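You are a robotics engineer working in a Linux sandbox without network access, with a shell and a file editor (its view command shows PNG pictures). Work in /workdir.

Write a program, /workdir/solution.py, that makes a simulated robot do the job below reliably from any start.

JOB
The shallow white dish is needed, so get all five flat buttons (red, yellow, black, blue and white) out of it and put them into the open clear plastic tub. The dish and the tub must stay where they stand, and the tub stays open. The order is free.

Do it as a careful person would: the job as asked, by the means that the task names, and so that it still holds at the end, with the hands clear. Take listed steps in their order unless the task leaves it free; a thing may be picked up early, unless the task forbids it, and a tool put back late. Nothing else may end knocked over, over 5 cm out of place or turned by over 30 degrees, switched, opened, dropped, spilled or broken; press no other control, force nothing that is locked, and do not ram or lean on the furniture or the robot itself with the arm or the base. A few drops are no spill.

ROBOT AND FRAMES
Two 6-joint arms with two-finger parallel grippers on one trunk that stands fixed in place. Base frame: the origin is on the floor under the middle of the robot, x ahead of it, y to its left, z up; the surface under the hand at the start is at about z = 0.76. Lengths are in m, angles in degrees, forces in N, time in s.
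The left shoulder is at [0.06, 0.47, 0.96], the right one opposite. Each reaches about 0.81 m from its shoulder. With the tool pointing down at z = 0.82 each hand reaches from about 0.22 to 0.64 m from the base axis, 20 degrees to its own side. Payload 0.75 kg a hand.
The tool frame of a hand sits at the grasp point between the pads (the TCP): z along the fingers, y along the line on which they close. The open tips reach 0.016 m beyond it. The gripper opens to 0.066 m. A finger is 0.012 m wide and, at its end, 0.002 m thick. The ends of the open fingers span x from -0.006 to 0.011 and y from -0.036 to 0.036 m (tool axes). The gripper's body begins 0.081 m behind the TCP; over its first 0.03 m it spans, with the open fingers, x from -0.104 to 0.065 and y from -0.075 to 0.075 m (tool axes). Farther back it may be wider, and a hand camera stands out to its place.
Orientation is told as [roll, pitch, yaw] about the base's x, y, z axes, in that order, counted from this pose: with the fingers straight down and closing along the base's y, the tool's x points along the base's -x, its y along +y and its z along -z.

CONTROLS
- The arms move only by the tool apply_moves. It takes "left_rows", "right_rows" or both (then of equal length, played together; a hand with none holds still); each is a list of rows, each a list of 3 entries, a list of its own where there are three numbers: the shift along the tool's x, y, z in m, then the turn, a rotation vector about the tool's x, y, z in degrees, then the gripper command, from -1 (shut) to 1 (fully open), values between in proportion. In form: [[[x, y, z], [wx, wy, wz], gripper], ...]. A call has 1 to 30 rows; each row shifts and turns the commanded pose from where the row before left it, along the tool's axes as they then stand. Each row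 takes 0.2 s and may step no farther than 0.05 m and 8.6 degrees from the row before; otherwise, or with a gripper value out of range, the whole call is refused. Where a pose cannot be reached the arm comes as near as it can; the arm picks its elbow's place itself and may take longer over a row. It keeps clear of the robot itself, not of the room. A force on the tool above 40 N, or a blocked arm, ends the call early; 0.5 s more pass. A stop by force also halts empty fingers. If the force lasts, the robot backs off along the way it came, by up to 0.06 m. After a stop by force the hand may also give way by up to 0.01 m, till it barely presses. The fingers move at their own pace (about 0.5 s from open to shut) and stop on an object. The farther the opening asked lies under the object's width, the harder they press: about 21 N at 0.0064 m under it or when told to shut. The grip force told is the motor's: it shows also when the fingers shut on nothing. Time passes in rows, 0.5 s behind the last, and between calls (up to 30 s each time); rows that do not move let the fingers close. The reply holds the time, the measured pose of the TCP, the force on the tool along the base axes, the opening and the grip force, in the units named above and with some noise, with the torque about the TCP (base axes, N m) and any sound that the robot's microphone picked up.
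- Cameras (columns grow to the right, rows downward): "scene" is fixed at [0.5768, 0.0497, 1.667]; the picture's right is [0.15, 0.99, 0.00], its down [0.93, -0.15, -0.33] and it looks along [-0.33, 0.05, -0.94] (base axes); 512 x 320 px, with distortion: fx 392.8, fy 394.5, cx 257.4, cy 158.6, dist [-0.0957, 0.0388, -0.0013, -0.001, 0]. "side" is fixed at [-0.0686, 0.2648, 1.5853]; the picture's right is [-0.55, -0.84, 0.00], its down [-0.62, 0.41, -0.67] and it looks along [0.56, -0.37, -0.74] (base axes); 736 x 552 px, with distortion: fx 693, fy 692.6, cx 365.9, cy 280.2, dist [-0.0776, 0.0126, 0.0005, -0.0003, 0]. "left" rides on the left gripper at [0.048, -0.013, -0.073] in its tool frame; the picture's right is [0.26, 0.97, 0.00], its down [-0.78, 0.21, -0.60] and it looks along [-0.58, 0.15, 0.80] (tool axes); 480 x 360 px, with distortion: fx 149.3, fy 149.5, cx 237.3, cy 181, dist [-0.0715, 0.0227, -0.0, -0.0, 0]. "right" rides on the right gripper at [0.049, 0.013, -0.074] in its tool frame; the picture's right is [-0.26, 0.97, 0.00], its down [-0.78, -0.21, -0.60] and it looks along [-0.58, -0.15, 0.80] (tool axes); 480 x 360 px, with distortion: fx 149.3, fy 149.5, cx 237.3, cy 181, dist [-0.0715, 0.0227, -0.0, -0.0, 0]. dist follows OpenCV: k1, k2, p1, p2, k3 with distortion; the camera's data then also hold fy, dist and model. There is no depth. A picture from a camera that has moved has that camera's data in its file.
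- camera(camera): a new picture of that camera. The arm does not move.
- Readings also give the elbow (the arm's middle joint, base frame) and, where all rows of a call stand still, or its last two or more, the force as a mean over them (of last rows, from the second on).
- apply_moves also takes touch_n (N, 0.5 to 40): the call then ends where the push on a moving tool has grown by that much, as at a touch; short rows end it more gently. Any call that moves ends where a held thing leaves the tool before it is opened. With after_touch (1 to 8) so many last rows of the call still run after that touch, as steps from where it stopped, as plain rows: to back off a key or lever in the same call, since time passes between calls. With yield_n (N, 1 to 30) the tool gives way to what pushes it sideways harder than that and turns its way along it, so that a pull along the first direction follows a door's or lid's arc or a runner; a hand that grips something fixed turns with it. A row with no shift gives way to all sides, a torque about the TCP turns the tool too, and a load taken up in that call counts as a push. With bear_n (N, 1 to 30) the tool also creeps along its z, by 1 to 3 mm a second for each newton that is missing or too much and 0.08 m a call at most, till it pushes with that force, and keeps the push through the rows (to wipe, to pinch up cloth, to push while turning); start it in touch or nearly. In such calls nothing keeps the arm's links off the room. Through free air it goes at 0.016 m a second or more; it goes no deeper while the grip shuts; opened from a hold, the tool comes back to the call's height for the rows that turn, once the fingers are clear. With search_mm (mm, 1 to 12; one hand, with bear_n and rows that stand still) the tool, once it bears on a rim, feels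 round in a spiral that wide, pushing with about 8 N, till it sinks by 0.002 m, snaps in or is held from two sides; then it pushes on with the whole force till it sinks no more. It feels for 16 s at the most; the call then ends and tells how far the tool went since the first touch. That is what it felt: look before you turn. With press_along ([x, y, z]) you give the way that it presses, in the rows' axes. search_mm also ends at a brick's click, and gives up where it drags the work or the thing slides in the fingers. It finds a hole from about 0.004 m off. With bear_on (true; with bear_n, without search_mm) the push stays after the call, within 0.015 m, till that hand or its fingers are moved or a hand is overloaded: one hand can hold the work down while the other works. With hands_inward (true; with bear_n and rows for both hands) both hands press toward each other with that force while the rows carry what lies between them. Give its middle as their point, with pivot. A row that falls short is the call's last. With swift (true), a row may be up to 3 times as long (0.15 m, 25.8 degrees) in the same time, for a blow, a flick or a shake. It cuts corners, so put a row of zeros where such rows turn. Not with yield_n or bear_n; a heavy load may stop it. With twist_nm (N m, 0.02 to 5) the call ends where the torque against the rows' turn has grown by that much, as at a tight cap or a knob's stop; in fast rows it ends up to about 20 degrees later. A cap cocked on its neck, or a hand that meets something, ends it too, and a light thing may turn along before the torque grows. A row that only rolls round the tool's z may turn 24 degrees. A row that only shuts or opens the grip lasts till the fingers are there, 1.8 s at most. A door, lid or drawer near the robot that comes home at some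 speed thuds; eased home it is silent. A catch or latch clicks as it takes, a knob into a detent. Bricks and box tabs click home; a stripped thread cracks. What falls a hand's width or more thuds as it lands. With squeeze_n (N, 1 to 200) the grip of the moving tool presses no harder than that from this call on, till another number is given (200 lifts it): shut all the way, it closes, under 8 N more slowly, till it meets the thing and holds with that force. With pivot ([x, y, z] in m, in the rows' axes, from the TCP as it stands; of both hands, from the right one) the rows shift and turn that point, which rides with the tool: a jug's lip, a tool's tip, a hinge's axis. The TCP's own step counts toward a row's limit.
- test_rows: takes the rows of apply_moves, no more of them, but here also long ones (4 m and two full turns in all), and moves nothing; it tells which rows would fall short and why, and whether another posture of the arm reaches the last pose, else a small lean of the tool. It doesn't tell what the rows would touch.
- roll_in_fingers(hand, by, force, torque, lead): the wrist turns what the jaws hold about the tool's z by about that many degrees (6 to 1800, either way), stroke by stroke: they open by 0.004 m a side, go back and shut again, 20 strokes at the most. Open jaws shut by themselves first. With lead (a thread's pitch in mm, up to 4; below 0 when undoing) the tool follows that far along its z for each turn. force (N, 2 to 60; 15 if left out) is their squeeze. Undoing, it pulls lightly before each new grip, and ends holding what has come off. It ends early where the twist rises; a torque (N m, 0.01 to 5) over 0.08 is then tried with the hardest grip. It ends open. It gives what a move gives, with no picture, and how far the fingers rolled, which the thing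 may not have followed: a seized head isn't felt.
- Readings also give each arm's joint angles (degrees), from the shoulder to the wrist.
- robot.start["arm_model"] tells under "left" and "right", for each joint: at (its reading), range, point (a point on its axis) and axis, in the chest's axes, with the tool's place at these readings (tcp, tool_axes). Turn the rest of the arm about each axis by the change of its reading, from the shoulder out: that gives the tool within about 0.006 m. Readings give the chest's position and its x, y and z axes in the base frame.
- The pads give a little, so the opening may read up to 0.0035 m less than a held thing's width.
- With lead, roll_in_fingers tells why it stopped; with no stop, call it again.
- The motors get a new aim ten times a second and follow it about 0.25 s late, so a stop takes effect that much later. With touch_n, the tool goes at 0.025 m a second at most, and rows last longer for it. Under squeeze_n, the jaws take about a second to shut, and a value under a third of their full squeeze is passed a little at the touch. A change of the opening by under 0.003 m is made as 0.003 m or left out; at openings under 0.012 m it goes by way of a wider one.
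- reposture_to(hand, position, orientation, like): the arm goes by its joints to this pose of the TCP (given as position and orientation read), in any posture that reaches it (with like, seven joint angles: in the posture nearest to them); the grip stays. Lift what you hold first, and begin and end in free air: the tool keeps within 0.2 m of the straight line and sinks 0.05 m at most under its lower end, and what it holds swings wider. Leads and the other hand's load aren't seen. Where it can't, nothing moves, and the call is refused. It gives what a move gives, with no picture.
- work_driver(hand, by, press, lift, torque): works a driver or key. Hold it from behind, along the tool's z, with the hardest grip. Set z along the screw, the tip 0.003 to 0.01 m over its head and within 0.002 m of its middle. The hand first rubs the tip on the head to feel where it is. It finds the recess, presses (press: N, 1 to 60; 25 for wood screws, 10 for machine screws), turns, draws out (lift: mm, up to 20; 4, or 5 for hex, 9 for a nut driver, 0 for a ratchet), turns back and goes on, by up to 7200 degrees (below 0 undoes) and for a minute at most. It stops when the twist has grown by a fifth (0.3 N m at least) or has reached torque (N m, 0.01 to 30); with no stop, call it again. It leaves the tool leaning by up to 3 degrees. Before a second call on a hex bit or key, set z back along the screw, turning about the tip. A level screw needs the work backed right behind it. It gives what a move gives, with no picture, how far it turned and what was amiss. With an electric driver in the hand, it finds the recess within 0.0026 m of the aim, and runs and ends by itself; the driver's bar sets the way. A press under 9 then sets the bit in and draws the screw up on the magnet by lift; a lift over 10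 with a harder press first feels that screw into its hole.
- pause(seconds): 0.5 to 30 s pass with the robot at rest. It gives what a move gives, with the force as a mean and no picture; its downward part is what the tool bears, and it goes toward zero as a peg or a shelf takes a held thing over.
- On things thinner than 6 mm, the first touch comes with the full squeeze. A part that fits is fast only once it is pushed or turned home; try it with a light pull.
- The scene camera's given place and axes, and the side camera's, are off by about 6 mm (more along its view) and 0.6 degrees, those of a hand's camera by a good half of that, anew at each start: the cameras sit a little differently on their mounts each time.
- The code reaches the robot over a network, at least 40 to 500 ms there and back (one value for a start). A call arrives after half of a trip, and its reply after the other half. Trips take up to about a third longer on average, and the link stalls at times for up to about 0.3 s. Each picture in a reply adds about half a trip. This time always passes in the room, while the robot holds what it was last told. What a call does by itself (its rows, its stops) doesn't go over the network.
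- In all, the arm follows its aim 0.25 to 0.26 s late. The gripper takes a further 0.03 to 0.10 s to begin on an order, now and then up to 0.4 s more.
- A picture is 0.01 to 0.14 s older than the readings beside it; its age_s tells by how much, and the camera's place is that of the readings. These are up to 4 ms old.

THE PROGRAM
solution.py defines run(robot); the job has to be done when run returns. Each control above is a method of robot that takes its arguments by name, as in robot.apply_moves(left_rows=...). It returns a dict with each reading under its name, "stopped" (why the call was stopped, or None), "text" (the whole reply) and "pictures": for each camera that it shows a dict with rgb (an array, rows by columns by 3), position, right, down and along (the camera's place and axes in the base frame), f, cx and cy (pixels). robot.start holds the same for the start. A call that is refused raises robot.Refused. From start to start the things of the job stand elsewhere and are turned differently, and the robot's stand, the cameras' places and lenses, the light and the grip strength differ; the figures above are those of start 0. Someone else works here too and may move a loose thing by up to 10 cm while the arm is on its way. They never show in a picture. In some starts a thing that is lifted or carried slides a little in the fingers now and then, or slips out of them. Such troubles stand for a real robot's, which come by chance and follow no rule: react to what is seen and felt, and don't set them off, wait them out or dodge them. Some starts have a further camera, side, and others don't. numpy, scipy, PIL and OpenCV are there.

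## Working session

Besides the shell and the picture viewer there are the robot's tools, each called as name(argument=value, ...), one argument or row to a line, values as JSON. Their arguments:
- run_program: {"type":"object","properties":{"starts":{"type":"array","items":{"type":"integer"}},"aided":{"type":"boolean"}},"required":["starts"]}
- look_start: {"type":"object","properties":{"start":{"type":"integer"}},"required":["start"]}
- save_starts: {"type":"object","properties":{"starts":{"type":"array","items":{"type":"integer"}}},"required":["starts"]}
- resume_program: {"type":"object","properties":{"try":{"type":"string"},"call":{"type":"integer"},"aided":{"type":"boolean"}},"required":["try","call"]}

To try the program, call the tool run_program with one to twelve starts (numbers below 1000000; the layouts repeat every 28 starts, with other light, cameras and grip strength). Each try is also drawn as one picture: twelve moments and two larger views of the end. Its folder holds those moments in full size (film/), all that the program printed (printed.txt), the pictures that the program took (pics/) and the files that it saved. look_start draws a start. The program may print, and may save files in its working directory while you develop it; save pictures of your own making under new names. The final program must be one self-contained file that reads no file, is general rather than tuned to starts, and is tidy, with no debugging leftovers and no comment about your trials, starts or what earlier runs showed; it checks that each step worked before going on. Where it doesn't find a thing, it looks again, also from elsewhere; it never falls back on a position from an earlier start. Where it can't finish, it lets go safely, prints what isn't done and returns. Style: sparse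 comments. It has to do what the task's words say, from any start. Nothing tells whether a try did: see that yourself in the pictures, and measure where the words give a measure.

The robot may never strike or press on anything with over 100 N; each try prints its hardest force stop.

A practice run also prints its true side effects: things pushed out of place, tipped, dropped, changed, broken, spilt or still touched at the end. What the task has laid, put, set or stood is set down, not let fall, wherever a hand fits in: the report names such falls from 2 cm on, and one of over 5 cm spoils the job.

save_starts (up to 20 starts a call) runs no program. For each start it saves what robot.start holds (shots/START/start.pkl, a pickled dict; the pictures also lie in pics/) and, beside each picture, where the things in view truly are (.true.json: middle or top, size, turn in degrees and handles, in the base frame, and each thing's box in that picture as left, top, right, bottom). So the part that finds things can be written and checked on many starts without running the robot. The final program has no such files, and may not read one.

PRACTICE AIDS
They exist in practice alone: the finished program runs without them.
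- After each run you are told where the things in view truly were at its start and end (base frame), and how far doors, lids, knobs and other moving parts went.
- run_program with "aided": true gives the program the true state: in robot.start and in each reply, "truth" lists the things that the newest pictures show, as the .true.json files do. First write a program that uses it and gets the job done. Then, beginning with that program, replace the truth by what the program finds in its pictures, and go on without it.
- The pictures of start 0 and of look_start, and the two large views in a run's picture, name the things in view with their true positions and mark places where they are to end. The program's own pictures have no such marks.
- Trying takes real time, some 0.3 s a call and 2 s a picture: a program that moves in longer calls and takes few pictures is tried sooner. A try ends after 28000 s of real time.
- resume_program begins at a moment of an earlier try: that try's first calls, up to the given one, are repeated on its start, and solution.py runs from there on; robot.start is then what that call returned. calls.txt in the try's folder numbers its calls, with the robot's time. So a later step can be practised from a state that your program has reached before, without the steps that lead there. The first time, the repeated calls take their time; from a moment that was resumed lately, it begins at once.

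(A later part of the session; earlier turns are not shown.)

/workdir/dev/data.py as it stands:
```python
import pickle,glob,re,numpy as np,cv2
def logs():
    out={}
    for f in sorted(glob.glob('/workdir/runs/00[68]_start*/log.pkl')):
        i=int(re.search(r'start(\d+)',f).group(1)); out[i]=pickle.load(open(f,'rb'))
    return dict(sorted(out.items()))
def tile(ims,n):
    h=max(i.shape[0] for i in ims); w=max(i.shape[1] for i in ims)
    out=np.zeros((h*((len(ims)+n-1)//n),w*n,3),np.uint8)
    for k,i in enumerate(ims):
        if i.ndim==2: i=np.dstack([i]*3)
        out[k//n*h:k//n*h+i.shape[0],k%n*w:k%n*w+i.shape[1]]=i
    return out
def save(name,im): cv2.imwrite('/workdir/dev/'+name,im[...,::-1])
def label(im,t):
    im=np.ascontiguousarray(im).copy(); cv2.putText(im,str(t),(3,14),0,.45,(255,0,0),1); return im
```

```bash
cd /workdir && ls && ls src dev runs && cat build.sh && cat src/a_base.py src/b_see.py
```

```text
__pycache__
build.sh
dev
pics
runs
shots
solution.py
src
start0
dev:
ba.py
cands.pkl
cur.py
data.py
geo.py
lag.py
lib.py
obs004_0.pkl
obs004_1.pkl
obs004_19.pkl
obs004_8.pkl
pnp.py
sheet0.png
sheet1.png
summ.py
t1.py
t2.py
t3.py
t4.py
t5.py
t6.py
t7.py
t8.py
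t9.py
v.png
v2.png
z.png
z2.png

runs:
003_start0
004_start0
004_start1
004_start19
004_start8
005_start0
006_start3
006_start8
007_start17
007_start2
007_start25
008_start0
008_start1
008_start10
008_start13
008_start18
008_start19
008_start2
008_start21
008_start5
008_start6
008_start7
008_start9
009_start1
009_start3
010_start1
010_start3

src:
a_base.py
b_see.py
c_body.py
d_arm.py
e_job.py
t_collect.py
t_debug.py
t_fric.py
#!/bin/bash
cd /workdir; cat src/[a-s]_*.py > solution.py; for f in "$@"; do cat src/t_$f.py >> solution.py; done; python -m py_compile solution.py
"""Move the five buttons from the shallow dish into the clear tub, one at a time."""

from dataclasses import dataclass

import cv2
import numpy as np
from scipy import ndimage
from scipy.optimize import least_squares

COLOURS = ("red", "yellow", "black", "blue", "white")
TABLE = 0.76
BUTTON_RADIUS, BUTTON_HEIGHT = 0.0102, 0.004
DISH_RADIUS, DISH_FLAT, DISH_FLOOR, DISH_RIM = 0.058, 0.042, TABLE + 0.004, TABLE + 0.022
TUB_FLOOR, TUB_RIM = TABLE + 0.005, TABLE + 0.116

TIP, PLATE, WRIST, FULL_GAP = 0.016, 0.073, 0.2, 0.066
REACH, ROLL_LIMIT = 0.597, np.radians(160)
TRAVEL, HOVER, LOW, RIM_GAP = TUB_RIM + TIP + 0.035, 0.045, 0.013, 0.0
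WORKSPACE = np.array([0.4, 0.0]), (0.25, 0.42)
# How far each joint's aim leads its reading while it turns backwards / forwards.
LEAD_BACK = np.radians([-0.16, -1.9, -0.4, -0.12, -0.6, -0.22])
LEAD_FORWARD = np.radians([0.16, 0.3, 0.4, 0.12, -0.1, 0.22])
# Joint offsets, shift of the arm, shift and turn of the camera on its mount.
ERROR_SPREAD = np.r_[np.radians([0.5, 0.5, 0.5, 2.5, 2.5, 2.5]), 1e-4, 1e-4, 0.004, [0.0035] * 3, np.radians([0.4] * 3)]
TOOL_DOWN = np.diag([-1.0, 1.0, -1.0])


def norm(v):
    return np.linalg.norm(v, axis=-1)


def wrap(angle):
    return (angle + np.pi) % (2 * np.pi) - np.pi


def rotation(vector):
    return cv2.Rodrigues(np.array(vector, float))[0]


def turn_of(matrix):
    return cv2.Rodrigues(np.ascontiguousarray(matrix))[0].ravel()


def frame(axes, position):
    pose = np.eye(4)
    pose[:3, :3], pose[:3, 3] = axes, position
    return pose


def carry(pose, points):
    return np.asarray(points) @ pose[:3, :3].T + pose[:3, 3]


def heading(angle):
    return np.stack([np.cos(angle), np.sin(angle)], -1)


def turned(xy, angle):
    return xy @ np.array([heading(angle), heading(angle + np.pi / 2)])


def at_height(xy, z):
    xy = np.asarray(xy, float)
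    return np.concatenate([xy, np.full(xy.shape[:-1] + (1,), z)], -1)


def on_level(origin, ray, z):
    return origin[..., :2] + ray[..., :2] * ((z - origin[..., 2]) / ray[..., 2])[..., None]


def tool_pose(position, yaw, lean=(0.0, 0.0)):
    """Fingers down, turned by yaw, then leaned by a horizontal rotation vector."""
    return frame(rotation([*lean, 0]) @ rotation([0, 0, yaw]) @ TOOL_DOWN, position)


def yaw_and_lean(pose):
    axis = np.cross([0, 0, -1], pose[:3, 2])
    lean = axis / max(norm(axis), 1e-9) * np.arccos(np.clip(-pose[2, 2], -1, 1))
    level = rotation(-lean) @ pose[:3, :3] @ TOOL_DOWN
    return np.arctan2(level[1, 0], level[0, 0]), lean[:2]


def shifted(pose, shift):
    return frame(pose[:3, :3], pose[:3, 3] + shift)


def camera_pose(picture):
    u, _, v = np.linalg.svd(np.array([picture[k] for k in ("right", "down", "along")]).T)
    return frame(u @ v, picture["position"])



@dataclass(frozen=True)
class Shape:
    """A level outline: a rectangle with rounded corners, or a circle."""

    half: tuple
    corner: float

    def distance(self, points):
        beyond = np.abs(points) - (np.array(self.half) - self.corner)
        return norm(np.maximum(beyond, 0)) + np.minimum(beyond.max(-1), 0) - self.corner

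    def outline(self, count):
        points = heading(np.arange(count) * 2 * np.pi / count) * np.mean(self.half)
        limit = np.array(self.half) - self.corner
        core = np.clip(points, -limit, limit)
        normals = (points - core) / norm(points - core)[:, None]
        return core + self.corner * normals, normals


BUTTON = Shape((BUTTON_RADIUS, BUTTON_RADIUS), BUTTON_RADIUS)
DISH = Shape((DISH_RADIUS, DISH_RADIUS), DISH_RADIUS)
TUB = Shape((0.0555, 0.0595), 0.022)


@dataclass
class Thing:
    shape: Shape
    xy: np.ndarray
    z: float
    yaw: float = 0.0
    score: float = 0.0
    scale: float = 1.0
    colour: str = ""
    sighting: tuple = ()

    @property
    def point(self):
        return at_height(self.xy, self.z)

    def distance(self, points):
        """How far the points lie outside the outline, seen from above."""
        return self.shape.distance(turned(np.asarray(points)[..., :2] - self.xy, -self.yaw))


class Shot:
    """A picture, the place it was taken from and the part of it that the fingers leave free."""

    def __init__(self, picture, pose, hidden=()):
        self.pose = pose
        self.lens = np.array([picture["f"], picture.get("fy", picture["f"])])
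        self.middle = np.array([picture["cx"], picture["cy"]])
        self.dist = picture.get("dist", [0] * 5)
        self.tones = cv2.GaussianBlur(np.float32(picture["rgb"]), (0, 0), 0.5) + 10
        hues = np.log(self.tones[::4, ::4].reshape(-1, 3))
        hues -= hues.mean(1, keepdims=True)
        self.cast = np.median(hues[norm(hues) <= np.percentile(norm(hues), 50)], 0)
        self.free = np.zeros(self.tones.shape[:2], np.float32)
        self.free[3:-3, 3:-3] = 1
        for corners in hidden:
            cv2.fillConvexPoly(self.free, cv2.convexHull(self.pixels(corners).round().astype(np.int32)), 0)

    def pixels(self, points, pose=None):
        local = carry(np.linalg.inv(self.pose if pose is None else pose), points)
        x, y = np.moveaxis(local[..., :2] / np.maximum(local[..., 2:], 0.2 * norm(local)[..., None]), -1, 0)
        k1, k2, p1, p2, k3 = self.dist
        r = x * x + y * y
        bulge = 1 + r * (k1 + r * (k2 + r * k3))
        bent = np.stack([x * bulge + 2 * p1 * x * y + p2 * (r + 2 * x * x),
                         y * bulge + 2 * p2 * x * y + p1 * (r + 2 * y * y)], -1)
        return bent * self.lens + self.middle

    def grain(self, point):
        """The size of a pixel on a level surface at that point."""
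        (a, b), (c, d) = self.pixels(point + 0.001 * np.eye(3)[:2]) - self.pixels(point)
        return 0.001 / max(np.sqrt(abs(a * d - b * c)), 1e-3)

    def sample(self, xy, z):
        pixels = np.float32(self.pixels(at_height(xy, z)))
        tones = cv2.remap(self.tones, pixels, None, cv2.INTER_CUBIC, borderMode=cv2.BORDER_REPLICATE)
        return np.log(np.maximum(tones, 5)), cv2.remap(self.free, pixels, None, cv2.INTER_NEAREST)

    def tone(self, thing, scales):
        """The median tone on scaled copies of the thing's outline."""
        points = turned(thing.shape.outline(40)[0], thing.yaw)
        tones, free = self.sample(thing.xy + np.array(scales)[:, None, None] * points, thing.z)
        return np.median(tones[free >= free.max()], 0) - self.cast

    def shows(self, thing):
        return self.sample(thing.xy + thing.shape.outline(24)[0][None], thing.z)[1].mean()


def grid(centre, half, cell):
    steps = [np.arange(-n, n + 1) * cell for n in np.int32(np.broadcast_to(half, 2) / cell)]
    return np.stack(np.meshgrid(*steps, indexing="ij"), -1) + centre


def peaks(score, apart, least):
    found = np.argwhere((score == ndimage.maximum_filter(score, int(apart) | 1)) & (score > least))
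    return sorted(found, key=lambda index: -score[tuple(index)])


def match(shot, shape, z, centre, half, cell, yaws=(0,), scales=(0.96, 1, 1.04), least=0.3):
    """Places at height z where edges run along the shape's outline, best first."""
    extent = 1.3 * max(shape.half) + 3 * cell
    places = grid(centre, np.add(half, extent), cell)
    tones, free = shot.sample(places, z)
    along, across = np.gradient(cv2.GaussianBlur(tones, (0, 0), 0.7), axis=(0, 1))
    weight = free / ((along ** 2 + across ** 2).sum(-1) + 3 * (0.005 * min(1, cell / 0.001)) ** 2)
    cosine, sine = (along ** 2 - across ** 2).sum(-1) * weight, (2 * along * across).sum(-1) * weight
    trials, scores = [(yaw, scale) for yaw in yaws for scale in scales], []
    for yaw, scale in trials:
        distance = shape.distance(turned(grid(0, extent, cell), -yaw) / scale)
        angle = 2 * np.arctan2(*np.gradient(distance)[::-1])
        band = np.exp(-0.5 * (distance / (0.8 * cell)) ** 2)
        band /= band.sum()
        agreement, seen = (cv2.filter2D(cosine, -1, band * np.cos(angle)) + cv2.filter2D(sine, -1, band * np.sin(angle)),
                           cv2.filter2D(free, -1, band))
        scores.append(agreement / np.maximum(seen, 0.7))
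    best, which = np.max(scores, 0), np.argmax(scores, 0)
    return [Thing(shape, places[i, j], z, trials[which[i, j]][0], float(best[i, j]), trials[which[i, j]][1])
            for i, j in peaks(best, 1.2 * shape.half[0] / cell, least) if (np.abs(places[i, j] - centre) <= half).all()]


def sharpen(shot, thing):
    """Fit the thing's outline to the nearest edges; returns the share of it that they confirm."""
    grain = shot.grain(thing.point)
    points, normals = thing.shape.outline(96 if thing.shape != BUTTON else 32)
    size = np.mean(thing.shape.half)
    for width in (3.0, 2.0, 1.5):
        arms, out = turned(points, thing.yaw), turned(normals, thing.yaw)
        span = max(width * grain, 0.02 * width * size)
        offsets = np.linspace(-span, span, 25)
        tones, free = shot.sample((thing.xy + thing.scale * arms)[:, None] + offsets[:, None] * out[:, None], thing.z)
        strength = norm(np.gradient(ndimage.gaussian_filter1d(np.exp(tones), 1, axis=1), axis=1))
        edges = offsets[(strength * np.exp(-0.7 * (offsets / span) ** 2)).argmax(1)]
        effect = np.c_[out, arms[:, 0] * out[:, 1] - arms[:, 1] * out[:, 0], (arms * out).sum(1)]
        miss, seen, tolerance = edges, free.min(1), max(0.5 * grain, 0.012 * size)
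        for _ in range(5):
            weighed = effect.T * seen / (1 + (miss / tolerance) ** 2)
            change = np.linalg.solve(weighed @ effect + np.diag([0.1, 0.1, size ** 2, size ** 2]), weighed @ edges)
            miss = edges - effect @ change
        thing.xy, thing.yaw, thing.scale = thing.xy + change[:2], thing.yaw + change[2], thing.scale + change[3]
    return float(np.mean(seen * (np.abs(miss) < 1.5 * tolerance)))


def pale_rims(shot, z, centre, half, others):
    """Places ringed by a bright ridge, as a white button's rim shows on a white ground."""
    cell = 0.0007
    places = grid(centre, np.add(half, 0.016), cell)
    tones, free = shot.sample(places, z)
    grey, free = tones.mean(-1), cv2.erode(free, np.ones((5, 5)))
    for other in others:
        free[other.distance(places) < 0.002] = 0
    around = cv2.GaussianBlur(grey * free, (0, 0), 2.5) / (cv2.GaussianBlur(free, (0, 0), 2.5) + 1e-6)
    detail = free * np.tanh((grey - around) / 0.06)
    radius = norm(grid(0, 0.013, cell))
    inner, rim, outer = (np.exp(-((radius - ring) / 0.0014) ** 2) for ring in (0.0064, 0.0088, 0.0111))
    ridge = rim - 0.6 * outer - 0.35 * inner
    energy = cv2.filter2D(detail ** 2 + 0.15 ** 2, -1, np.float32((radius > 0.005) & (radius < 0.0125)))
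    score = cv2.filter2D(detail, -1, ridge) / np.sqrt(energy * (ridge ** 2).sum())
    found = []
    for i, j in peaks(score, 0.012 / cell, 0.44):
        if norm(places[i, j] - centre) <= half:
            near = np.s_[i - 3:i + 4, j - 3:j + 4]
            weight = np.maximum(score[near] - 0.6 * score[i, j], 0).ravel()
            middle = np.average(places[near].reshape(-1, 2), 0, weight)
            found.append(Thing(BUTTON, middle, z, score=float(score[i, j]), colour="white"))
    return found


def find_dish(shot, centre, half):
    for dish in match(shot, DISH, DISH_RIM, centre, half, 0.002, least=0.7)[:3]:
        confirmed, inside = sharpen(shot, dish), shot.tone(dish, (0.7, 0.8, 0.9))
        if confirmed > 0.55 and np.ptp(inside) < 0.3 and inside.mean() > shot.tone(dish, (1.1, 1.2)).mean() + 0.1:
            return dish
    return None


def find_tub(shot, centre, half, dish):
    found = []
    for tub in match(shot, TUB, TUB_RIM, centre, half, 0.002, np.radians(np.arange(0, 180, 5)), (1,), 0.5)[:5]:
        confirmed = sharpen(shot, tub)
        tub.score *= confirmed / max(float(shot.shows(tub)), 0.7)
        red, _, blue = shot.tone(tub, (0.5, 0.7, 0.85))
        if tub.score > 0.5 and abs(tub.scale - 1) < 0.08 and blue > red and tub.distance(dish.xy) > 0.04:
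            found.append(tub)
    return max(found, key=lambda tub: tub.score, default=None)


def ground(xy, dish):
    return DISH_FLOOR if dish.distance(xy) < -0.005 else TABLE


def colour_of(shot, button, on_white):
    red, green, blue = inside = shot.tone(button, (0.5, 0.7, 0.85))
    tints = {"red": (red - green) / 0.9 - max(green - blue, 0) / 2, "yellow": (green - blue) / 0.9, "blue": blue - red}
    if max(tints.values()) > 0.3:
        return max(tints, key=tints.get)
    lighter = inside.mean() - shot.tone(button, (1.25, 1.4)).mean()
    return "white" if lighter > (-0.25 if on_white else 0.15) else "black"


def find_buttons(shot, centre, half, dish):
    """Buttons near the centre, each at the height of what it lies on, the surest last."""
    z, found = DISH_FLOOR + BUTTON_HEIGHT / 2, []
    cell = float(np.clip(0.7 * shot.grain(at_height(centre, z)), 0.001, 0.0014))
    for button in match(shot, BUTTON, z, centre, half, cell, scales=(0.92, 1, 1.08), least=0.66)[:12]:
        in_dish = ground(button.xy, dish) > TABLE
        if sharpen(shot, button) > 0.7 and 0.82 < button.scale < 1.18:
            button.colour = colour_of(shot, button, in_dish)
            if button.colour != "white" or (not in_dish and button.score > 0.75):
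                found.append(button)
    if norm(dish.xy - centre) < np.max(half) + DISH_RADIUS:
        found += pale_rims(shot, DISH_FLOOR + BUTTON_HEIGHT, dish.xy, DISH_FLAT + 0.002, found)
    for button in found:
        z = ground(button.xy, dish) + button.z - DISH_FLOOR
        button.xy, button.z = on_level(shot.pose[:3, 3], button.point - shot.pose[:3, 3], z), z
    return sorted(found, key=lambda button: button.score)


def bare_table(shot, places, dish):
    """For each place of a grid, how far the plain surface that the dish stands on runs on round it."""
    cell = norm(places[1, 0] - places[0, 0])
    tones, free = shot.sample(places, TABLE)
    slope = norm(np.concatenate(np.gradient(cv2.GaussianBlur(tones, (0, 0), 1.2), axis=(0, 1)), -1))
    round_dish = np.abs(dish.distance(places) - 0.04) < 0.025
    limit = max(3.5 * np.percentile(slope[round_dish], 35), 0.02)
    marks, _ = ndimage.label(slope > limit, np.ones((3, 3)))
    edges = (marks > 0) & (np.bincount(marks.ravel())[marks] * cell ** 2 > 0.009 ** 2)
    room = ndimage.distance_transform_edt(~edges & (free > 0)) * cell
    labels, _ = ndimage.label(room > 0.012)
    return room * (labels == np.bincount(labels[round_dish & (labels > 0)], minlength=1).argmax()) * (labels > 0)
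```

```bash
cd /workdir && cat src/c_body.py src/d_arm.py
```

```text
def fingers(gap):
    """The corners of each finger, in the tool frame."""
    levels = ((TIP, 0.006, 0.002), (-0.05, 0.025, 0.028))
    return np.array([[[x * width, side * (gap / 2 + y), z] for z, width, thickness in levels
                      for x in (-1, 1) for y in (0, thickness)] for side in (-1, 1)])


def tips(gap):
    return np.array([[x, side * (gap / 2 + y), TIP]
                     for x in np.linspace(-0.006, 0.006, 5) for y in (0, 0.002) for side in (-1, 1)])


def shanks(gap):
    ends, roots = fingers(gap)[:, :4].reshape(-1, 3), fingers(gap)[:, 4:].reshape(-1, 3)
    return np.concatenate([ends + share * (roots - ends) for share in (0.15, 0.3, 0.5, 0.75, 1)])


def housing():
    """Points on the gripper's body and cameras."""
    boxes = (((-0.028, -0.075, -0.11), (0.028, 0.075, -0.073)), ((-0.04, -0.075, -0.13), (0.04, 0.075, -0.095)),
             ((0.02, -0.027, -0.11), (0.065, 0.027, -0.066)), ((-0.104, -0.025, -0.135), (-0.03, 0.025, -0.088)))
    return np.array([[x, y, z] for low, high in boxes for x in np.linspace(low[0], high[0], 3)
                     for y in np.linspace(low[1], high[1], 5) for z in (low[2], high[2])])


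def clear_of_tub(points, tub):
    """How far the points stay from the tub on a straight way down."""
    return np.maximum(tub.distance(points), points[..., 2] - TUB_RIM).min(-1)


def clear_of_dish(points, dish):
    outside = dish.distance(points)
    wall = (DISH_RADIUS - DISH_FLAT) * np.clip((DISH_RIM - points[..., 2]) / (DISH_RIM - DISH_FLOOR), 0.15, 1)
    return np.max([outside, -outside - wall, points[..., 2] - DISH_RIM], 0).min(-1)


def lined_up(pose, other):
    return norm(turn_of(pose[:3, :3].T @ other[:3, :3])) < np.radians(5) and norm(pose[:2, 3] - other[:2, 3]) < 0.012


def plan_grasp(arm, xy, dish, tub, others, steepest=45):
    """The pose and opening that leave the most room round a button at xy: (score, pose, opening) or None."""
    now, poses, costs = arm.pose, [], []
    for yaw in np.radians(np.arange(0, 360, 7.5)):
        for lean in np.radians(np.arange(-steepest, steepest + 1, 5)):
            axes = tool_pose([0, 0, 0], yaw)[:3, :3] @ rotation([0, lean, 0])
            contact = np.array([-0.006 * np.sign(lean), 0, TIP])
            position = np.r_[xy - (axes @ [-0.007 * lean, 0, TIP])[:2], ground(xy, dish) - (axes @ contact)[2]]
            pose = frame(axes, position)
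            if arm.reaches(pose) and arm.reaches(shifted(pose, [0, 0, HOVER])):
                poses.append(pose)
                costs.append(1.2 * abs(lean) + 0.03 * arm.roll(pose) ** 2 - 0.2 * lined_up(now, pose))
    if not poses:
        return None
    poses, best = np.array(poses), None
    for opening in (0.028, 0.031, 0.036):
        ends, rest = (np.einsum("nij,pj->npi", poses[:, :3, :3], points) + poses[:, None, :3, 3]
                      for points in (tips(opening), np.vstack([shanks(opening), housing()])))
        room = [np.full(len(poses), 0.55 + (opening / 2 - BUTTON_RADIUS) / 0.012),
                clear_of_dish(ends, dish) / 0.003, clear_of_dish(rest, dish) / 0.004,
                clear_of_tub(np.hstack([ends, rest]), tub) / 0.02]
        room += [other.distance(ends).min(-1) / 0.006 for other in others]
        room = np.minimum(room, 1.3)
        scores = room.min(0) + 0.3 * room.mean(0) - costs - 10 * (room[3] < 0.3)
        if best is None or scores.max() > best[0]:
            best = scores.max(), poses[scores.argmax()], opening
    return best if best[0] > -3 else None


def plan_release(arm, tub):
    """The pose that takes the fingers deepest into the tub, or None if the arm can't get far enough."""
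    best = None
    for yaw in tub.yaw + np.arange(4) * np.pi / 2:
        pose = arm.within_reach(tool_pose(at_height(tub.xy, TUB_RIM + TIP), yaw))
        pose[:3, 3] = at_height(tub.xy + 0.03 * pose[:2, 2], 0)
        points = carry(pose, np.vstack([tips(FULL_GAP / 2), shanks(FULL_GAP / 2), housing()]))
        pose[2, 3] = TUB_RIM + RIM_GAP - points[tub.distance(points) > -0.008, 2].min()
        fall = pose[2, 3] - TIP - TUB_FLOOR
        cost = fall + 0.002 * arm.roll(pose) ** 2 - 0.002 * abs(np.cos(yaw - tub.yaw))
        if fall < 0.036 and abs(arm.roll(pose)) < ROLL_LIMIT and (best is None or cost < best[0]):
            best = cost, pose
class Arm:
    """One arm, steered in true poses: it corrects for joint offsets and joint friction."""

    def __init__(self, robot, name):
        self.robot, self.name = robot, name
        start = robot.start
        model = start["arm_model"][name]
        chest = frame(np.array(start["chest axes"]).T, start["chest position"])
        self.used = [j for j, (low, high) in enumerate(model["range"]) if high > low]
        self.zero = np.radians(model["at"])[self.used]
        self.points = carry(chest, model["point"])[self.used]
        axes = np.array(model["axis"])[self.used] @ chest[:3, :3].T
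        self.axes = axes / norm(axes)[:, None]
        self.tool = chest @ frame(rotation(turn_of(np.array(model["tool_axes"]).T @ TOOL_DOWN)) @ TOOL_DOWN,
                                  model["tcp"])
        self.shoulder = self.points[1]
        self.side = np.sign(self.shoulder[1])
        self.error = np.zeros(15)
        self.matches, self.touches, self.calibrated = [], [], False
        self.lead = np.zeros(6)
        self.opening = FULL_GAP
        self.read(start)
        self.mount = np.linalg.inv(self.chain(self.joints)[0]) @ camera_pose(start["pictures"][name])

    def chain(self, joints):
        motion, axes, points = np.eye(4), [], []
        for axis, point, angle in zip(self.axes, self.points, joints - self.zero):
            axes.append(motion[:3, :3] @ axis)
            points.append(carry(motion, point))
            turn = rotation(axis * angle)
            motion = motion @ frame(turn, point - turn @ point)
        pose = motion @ self.tool
        return pose, np.hstack([np.cross(axes, pose[:3, 3] - points), axes]).T

    def solve(self, goal, joints):
        for _ in range(30):
            pose, jacobian = self.chain(joints)
            miss = np.r_[goal[:3, 3] - pose[:3, 3], turn_of(goal[:3, :3] @ pose[:3, :3].T)]
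            if norm(miss) < 5e-5:
                break
            step = np.linalg.solve(jacobian.T @ jacobian + 2e-5 * np.eye(6), jacobian.T @ miss)
            joints = joints + step * min(1, 0.3 / max(norm(step), 1e-9))
            joints[2] = max(joints[2], np.radians(6))
        return joints

    def read(self, reply):
        roll, pitch, yaw = np.radians(reply[f"{self.name}_orientation"])
        axes = rotation([0, 0, yaw]) @ rotation([0, pitch, 0]) @ rotation([roll, 0, 0]) @ TOOL_DOWN
        seed = np.radians(reply[f"{self.name}_joint angles"])[self.used]
        self.joints = self.solve(frame(axes, reply[f"{self.name}_position"]), seed)
        self.gap = reply[f"{self.name}_finger_gap"]
        self.stopped = reply["stopped"]

    def true_pose(self, joints, error):
        return shifted(self.chain(joints + error[:6])[0], error[6:9])

    def true_camera(self, joints, error):
        return self.true_pose(joints, error) @ frame(rotation(error[12:]) @ self.mount[:3, :3],
                                                     self.mount[:3, 3] + error[9:12])

    @property
    def pose(self):
        return self.true_pose(self.joints, self.error)

    @property
    def position(self):
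        return self.pose[:3, 3]

    def wrist(self, pose):
        return pose[:3, 3] - WRIST * pose[:3, 2] - self.shoulder - self.error[6:9]

    def bearing(self, point):
        return np.arctan2(point[1] - self.shoulder[1], point[0] - self.shoulder[0])

    def roll(self, pose):
        wrist = self.wrist(pose)
        return wrap(yaw_and_lean(pose)[0] - np.arctan2(wrist[1], wrist[0]))

    def reaches(self, pose):
        wrist = self.wrist(pose)
        return norm(wrist) <= REACH and norm(wrist[:2]) > 0.15 and abs(self.roll(pose)) <= ROLL_LIMIT

    def within_reach(self, pose):
        """The pose, leaned outward about its TCP as far as the arm's length demands."""
        across = np.r_[heading(self.bearing(pose[:3, 3]) - np.pi / 2), 0]
        for _ in range(90):
            if norm(self.wrist(pose)) <= REACH + 0.002:
                break
            pose = frame(rotation(across * np.radians(0.5)) @ pose[:3, :3], pose[:3, 3])
        return pose

    def line(self, begin, end, step):
        (yaw, lean), (end_yaw, end_lean) = yaw_and_lean(begin), yaw_and_lean(end)
        swing = self.bearing(end[:3, 3]) - self.bearing(begin[:3, 3]) + self.roll(end) - self.roll(begin)
        swing += wrap(end_yaw - yaw - swing)
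        shift = end[:3, 3] - begin[:3, 3]
        count = int(max(norm(shift) / step, np.hypot(swing, norm(end_lean - lean)) / np.radians(7.5))) + 1
        return [self.within_reach(tool_pose(begin[:3, 3] + s * shift, yaw + s * swing, lean + s * (end_lean - lean)))
                for s in np.arange(1, count + 1) / count]

    def move(self, *goals, step=0.04, opening=None, **guard):
        """Go along straight lines through the goals; False if the robot ended the move early."""
        joints, lead, begin = self.joints, self.lead, self.pose
        aims = [joints + lead]
        for goal in goals:
            for pose in self.line(begin, goal, step):
                wanted = self.solve(shifted(pose, -self.error[6:9]), joints + self.error[:6]) - self.error[:6]
                change = wanted - joints
                share = np.clip(np.abs(change) / np.radians(0.08), 0, 1)
                lead = lead + share * (np.where(change > 0, LEAD_FORWARD, LEAD_BACK) - lead)
                joints = wanted
                aims.append(joints + lead)
            begin = goal
        if opening is not None:
            self.opening = opening
        return self.play(aims + [aims[-1]], **guard)

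    def play(self, aims, **guard):
        path = [aims[0]]
        for a, b in zip(aims, aims[1:]):
            change = np.linalg.inv(self.chain(a)[0]) @ self.chain(b)[0]
            count = int(max(norm(change[:3, 3]) / 0.048, norm(turn_of(change[:3, :3])) / np.radians(8.4))) + 1
            path += [a + (b - a) * (k + 1) / count for k in range(count)]
        poses = [self.chain(joints)[0] for joints in path]
        changes = [np.linalg.inv(a) @ b for a, b in zip(poses, poses[1:])]
        grip = float(2 * self.opening / FULL_GAP - 1)
        rows = [[c[:3, 3].round(6).tolist(), np.degrees(turn_of(c[:3, :3])).round(4).tolist(), grip] for c in changes]
        for first in range(0, len(rows), 30):
            self.read(self.robot.apply_moves(**{f"{self.name}_rows": rows[first:first + 30]}, **guard))
            if self.stopped:
                break
        self.lead = np.clip(0 if self.stopped else path[-1] - self.joints, LEAD_BACK, LEAD_FORWARD)
        return not self.stopped

    def grip(self, opening, rows=3, **guard):
        self.opening = opening
        return self.play([self.joints + self.lead] * (rows + 1), **guard)

    def holds(self):
        return self.opening == 0 and 0.014 < self.gap < 0.025

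    def travel(self, goal, opening=None):
        """Go to the goal, over the top of the tub unless it lies straight above or below."""
        if not lined_up(self.pose, goal):
            above = [shifted(pose, [0, 0, max(TRAVEL - pose[2, 3], 0)]) for pose in (self.pose, goal)]
            if not self.move(*above, opening=opening):
                return False
            if goal[2, 3] >= TRAVEL:
                return True
        return self.move(goal, step=0.02, opening=opening)

    def touch_down(self, goal):
        """Sink to a pose in which the fingertips stand on the ground; False if there is none."""
        self.move(shifted(goal, [0, 0, 0.004 if self.touches else 0.007]), step=0.004)
        self.grip(self.opening, rows=6, bear_n=2)
        return abs(self.position[2] - goal[2, 3]) < 0.008

    def shot(self):
        picture = self.robot.camera(camera=self.name)["pictures"][self.name]
        self.joints = self.solve(camera_pose(picture) @ np.linalg.inv(self.mount), self.joints)
        return Shot(picture, self.true_camera(self.joints, self.error), carry(self.pose, fingers(self.gap)))

    def sight(self, shot, thing):
        thing.sighting = self, self.joints, carry(np.linalg.inv(shot.pose), thing.point), thing.z

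    def locate(self, sighting, error):
        _, joints, ray, z = sighting
        camera = self.true_camera(joints, error)
        return on_level(camera[:3, 3], camera[:3, :3] @ ray, z)

    def calibrate(self):
        """Find the errors under which repeated sightings agree and touches lie on the ground."""
        pinned = self.error * np.isin(np.arange(15), (6, 7))

        def misses(weighed):
            error = pinned + weighed * ERROR_SPREAD
            apart = [(self.locate(a, error) - self.locate(b, error)) / 0.0007 for a, b in self.matches]
            above = [(carry(self.true_pose(joints, error), tips(gap))[:, 2].min() - z) / 0.001
                     for joints, gap, z in self.touches]
            seen = np.r_[np.ravel(apart), above]
            return np.r_[np.sign(seen) * np.sqrt(4 * np.log1p(seen ** 2 / 4)), weighed]

        self.error = pinned + least_squares(misses, (self.error - pinned) / ERROR_SPREAD, max_nfev=12).x * ERROR_SPREAD
```

```bash
cd /workdir && cat src/e_job.py src/t_debug.py; cat dev/lib.py
```

```text
class Job:
    def __init__(self, robot):
        self.robot = robot
        self.arms = [Arm(robot, "right"), Arm(robot, "left")]
        self.cameras = [name for name in ("scene", "side") if name in robot.start["pictures"]]
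        self.dish = self.tub = self.overview = None
        self.lying, self.done = {}, set()

    def park(self):
        for arm in self.arms:
            goal = tool_pose([0.28, 0.40 * arm.side, 1.0], 0)
            if not lined_up(arm.pose, goal):
                arm.travel(goal)

    def fixed_shot(self, camera):
        picture = self.robot.camera(camera=camera)["pictures"][camera]
        return Shot(picture, camera_pose(picture))

    def survey(self):
        """Find the dish and the tub afresh, with the hands out of the way."""
        self.park()
        dish = tub = None
        for camera in self.cameras:
            shot = self.fixed_shot(camera)
            if camera == "scene":
                self.overview = shot
            dish = dish or find_dish(shot, *WORKSPACE)
            tub = tub or (dish and find_tub(shot, *WORKSPACE, dish))
            if tub:
                self.dish, self.tub = dish, tub
                return True
        return False

    def in_tub(self, thing):
        return self.tub.distance(thing.xy) < -0.013

    def look(self, arm, centre, half=0.06):
        """Note the buttons that the hand's camera shows round the centre."""
        shot = arm.shot()
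        if arm.position[2] > TUB_RIM and self.dish.distance(centre) < 0.02:
            self.dish = find_dish(shot, self.dish.xy, 0.12) or self.dish
        seen = {b.colour: b for b in find_buttons(shot, centre, half, self.dish) if not self.in_tub(b)}
        matches = len(arm.matches)
        for colour, button in seen.items():
            before = self.lying.get(colour)
            if shot.shows(button) > 0.95:
                arm.sight(shot, button)
                if before and before.sighting[:1] == (arm,) and norm(before.xy - button.xy) < 0.025:
                    arm.matches.append((before.sighting, button.sighting))
        for colour, button in list(self.lying.items()):
            if (np.abs(button.xy - centre) < half - 0.015).all() and shot.shows(button) > 0.95:
                del self.lying[colour]
        self.lying.update(seen)
        if arm.calibrated and len(arm.matches) > matches:
            self.refit(arm)
        return seen

    def refit(self, arm):
        arm.calibrate()
        for button in self.lying.values():
            if button.sighting[:1] == (arm,):
                button.xy = arm.locate(button.sighting, arm.error)

    def view(self, arm, xy, roll=0.0, height=TRAVEL, opening=0.031):
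        return arm.travel(arm.within_reach(tool_pose(at_height(xy, height), arm.bearing(xy) + roll)), opening)

    def calibrate(self, arm, xy):
        """Look at the same buttons from several sides to learn how the hand and its camera truly lie."""
        rounds = []
        for roll, aside in ((0, 0), (-1.1, 0.03), (1.1, -0.03), (0, 0)):
            self.view(arm, xy + aside * heading(arm.bearing(xy) + np.pi / 2), roll)
            rounds.append(self.look(arm, xy, 0.07))
        first, last = rounds[0], rounds[-1]
        drift = [norm(first[colour].xy - last[colour].xy) for colour in first if colour in last]
        if not drift or np.median(drift) > 0.004 or len(arm.matches) < 3:
            arm.matches.clear()
            return False
        self.refit(arm)
        arm.calibrated = True
        return True

    def plan(self, arm, button):
        others = [other for other in self.lying.values() if other is not button]
        return plan_grasp(arm, button.xy, self.dish, self.tub, others)

    def pick(self, arm, colour):
        """True once the hand holds the button clear of the ground."""
        height = None
        for _ in range(8):
            plan = self.plan(arm, self.lying[colour])
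            if plan is None:
                return False
            _, pose, opening = plan
            miss = norm(pose[:2, 3] - arm.position[:2])
            if height == LOW and miss < 0.0025 and lined_up(arm.pose, pose) and abs(opening - arm.gap) < 0.002:
                break
            height = LOW if height and lined_up(arm.pose, pose) else HOVER
            if not arm.travel(shifted(pose, [0, 0, height]), opening):
                return False
            if colour not in self.look(arm, self.lying[colour].xy):
                return False
        else:
            return False
        floor = ground(self.lying[colour].xy, self.dish)
        if not arm.touch_down(pose):
            return False
        touch = arm.joints, arm.gap, floor
        for button in self.lying.values():
            button.sighting = ()
        arm.grip(0)
        if arm.holds():
            arm.move(shifted(arm.pose, [0, 0, HOVER]), step=0.015)
        if not arm.holds():
            arm.grip(opening)
            return False
        del self.lying[colour]
        arm.touches.append(touch)
        arm.calibrate()
        return True

    def deliver(self, arm, colour):
        for _ in range(5):
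            pose = plan_release(arm, self.tub)
            if pose is None:
                return False
            aimed = lined_up(arm.pose, pose) and norm(pose[:2, 3] - arm.position[:2]) < 0.005
            if aimed:
                break
            arm.travel(shifted(pose, [0, 0, TRAVEL - pose[2, 3]]))
            if not arm.holds():
                return False
            self.tub = find_tub(arm.shot(), self.tub.xy, 0.12, self.dish) or self.tub
        arm.move(pose, step=0.015)
        if not arm.holds():
            return False
        arm.grip(0.029)
        arm.move(shifted(arm.pose, [0, 0, TRAVEL - arm.position[2]]), step=0.025)
        self.done.add(colour)
        return True

    def handover_spot(self):
        """A bare spot of the table that both hands reach well."""
        places = grid(np.array([0.33, 0.0]), (0.16, 0.2), 0.002)
        room = np.minimum(bare_table(self.overview, places, self.dish), self.dish.distance(places))
        for button in self.lying.values():
            room = np.minimum(room, button.distance(places))
        stretch = np.max([norm(places - arm.shoulder[:2]) for arm in self.arms], 0)
        score = (np.minimum(room / 0.04, 1) + np.minimum(self.tub.distance(places) / 0.11, 1)
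                 - 8 * np.maximum(stretch - 0.575, 0) - 0.5 * stretch)
        score[(room < 0.022) | (self.tub.distance(places) < 0.06)] = -np.inf
        best = np.unravel_index(score.argmax(), score.shape)
        return places[best] if np.isfinite(score[best]) else None

    def set_down(self, arm, colour, xy):
        plan = plan_grasp(arm, xy, self.dish, self.tub, self.lying.values())
        if plan is None:
            return False
        _, pose, _ = plan
        if not (arm.travel(shifted(pose, [0, 0, LOW])) and arm.touch_down(pose) and arm.holds()):
            return False
        arm.grip(0.03)
        arm.move(shifted(arm.pose, [0, 0, HOVER]), step=0.015)
        self.lying[colour] = Thing(BUTTON, xy, ground(xy, self.dish), colour=colour)
        return colour in self.look(arm, xy)

    def choose_arm(self, xy):
        scores = {}
        for arm in self.arms:
            plan = plan_grasp(arm, xy, self.dish, self.tub, [])
            if plan:
                direct = plan_release(arm, self.tub) is not None
                scores[arm] = plan[0] + direct * (0.25 if ground(xy, self.dish) > TABLE else 10)
        return max(scores, key=scores.get, default=None)

    def transfer(self, xy):
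        arm = self.choose_arm(xy)
        if arm is None:
            return
        if not arm.calibrated:
            if not self.calibrate(arm, xy):
                return
        else:
            self.view(arm, xy)
            self.look(arm, xy)
        plans = {colour: self.plan(arm, button) for colour, button in self.lying.items() if norm(button.xy - xy) < 0.06}
        colour = max((colour for colour in plans if plans[colour]), key=lambda colour: plans[colour][0], default=None)
        if colour is None or not self.pick(arm, colour):
            return
        if plan_release(arm, self.tub) is not None:
            self.deliver(arm, colour)
        else:
            self.set_down(arm, colour, self.handover_spot())

    def run(self):
        for _ in range(16):
            if not self.survey() or len(self.done) == len(COLOURS):
                break
            loose = [button.xy for button in self.lying.values() if button.z < DISH_FLOOR]
            self.transfer(loose[0] if loose else self.dish.xy)


def run(robot):
    Job(robot).run()


import pickle, traceback
_LOG = open("log.txt", "w"); _SHOTS = []; _T = {}
def _p(*a): print(*a, file=_LOG, flush=True)
def _f(v, k=1000): return np.round(np.asarray(v, float) * k, 1).tolist()
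def _wrap(cls, name, show):
    fn = getattr(cls, name)
    def inner(self, *a, **k):
        r = fn(self, *a, **k)
        _p(f"[{_T.get('t', 0):.0f} c{_T.get('n', 0)}] {name}", show(self, r, *a, **k))
        return r
    setattr(cls, name, inner)
class _Robot:
    def __init__(s, r): s.r = r; s.start = r.start
    def apply_moves(s, **k):
        o = s.r.apply_moves(**k); _T['t'] = o['time']; _T['n'] = _T.get('n', 0) + 1; _T['o'] = o; return o
    def camera(s, **k):
        o = s.r.camera(**k); _T['n'] = _T.get('n', 0) + 1; _T['pic'] = o['pictures'][k['camera']]; _T['truth'] = o.get('truth'); return o
_wrap(Arm, "move", lambda a, r, *g, **k: f"{a.name[0]} to {_f(g[-1][:3, 3])} yaw {np.degrees(yaw_and_lean(g[-1])[0]):.0f} lean {np.degrees(norm(yaw_and_lean(g[-1])[1])):.0f} err {_f(a.position - g[-1][:3, 3])} rot {_f(turn_of(a.pose[:3, :3] @ g[-1][:3, :3].T), 57.3)} gap {a.gap * 1000:.1f} F {_T['o'][a.name + '_force']} {k.get('touch_n', '')} {a.stopped or ''}")
_wrap(Arm, "grip", lambda a, r, *g, **k: f"{a.name[0]} gap {a.gap * 1000:.1f} at {_f(a.position)} {_T['o'][a.name + '_grasp_force']} F {_T['o'][a.name + '_force']} {k} {a.stopped or ''}")
_wrap(Arm, "calibrate", lambda a, r: f"{a.name[0]} n{len(a.matches)} j {_f(a.error[:6], 57.3)} s {_f(a.error[6:12])} {_f(a.error[12:], 57.3)} rms {np.sqrt(np.mean([(a.locate(x, a.error) - a.locate(y, a.error)) ** 2 for x, y in a.matches])) * 1000:.2f}")
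def _shot(a, r):
    _SHOTS.append(dict(hand=a.name, joints=a.joints, gap=a.gap, error=a.error, pic=_T['pic'], truth=_T['truth'], n=_T['n'])); return len(_SHOTS) - 1
_wrap(Arm, "shot", _shot)
_wrap(Job, "look", lambda j, r, *a, **k: " ".join(f"{c}{_f(b.xy)}{b.score:.2f}" for c, b in r.items()))
_wrap(Job, "survey", lambda j, r: f"{r} dish {j.dish and _f(j.dish.xy)} tub {j.tub and _f(j.tub.xy)} done {j.done}")
for _n in ("pick", "deliver", "set_down", "calibrate"):
    _wrap(Job, _n, lambda j, r, a, *b: f"==== {a.name} {b} -> {r} tub {_f(j.tub.xy)} {j.tub.score:.2f} {j.tub.scale:.3f}")
_run = run
def run(robot):
    try:
        _run(_Robot(robot))
    finally:
        pickle.dump(dict(start=robot.start, shots=_SHOTS), open("shots.pkl", "wb"))
import sys,glob,os
src=''.join(open(f).read() for f in sorted(glob.glob('/workdir/src/[a-s]_*.py')))
open('/workdir/dev/cur.py','w').write(src)
from cur import *
from data import *
np.set_printoptions(suppress=True,precision=2,linewidth=190)
class Fake:
    def __init__(s,start): s.start=start
def tr(truth,name): return [t for t in truth if t['name']==name]
def hidden(a,joints,gap):
    pose=a.true_pose(joints,a.error); out=[]
    for s in(-1,1):
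        out.append(carry(pose,[[x*w,s*(gap/2+y),z] for z,w,t in((TIP,.006,.002),(-.05,.024,.028)) for x in(-1,1) for y in(0,t)]))
    return out
```

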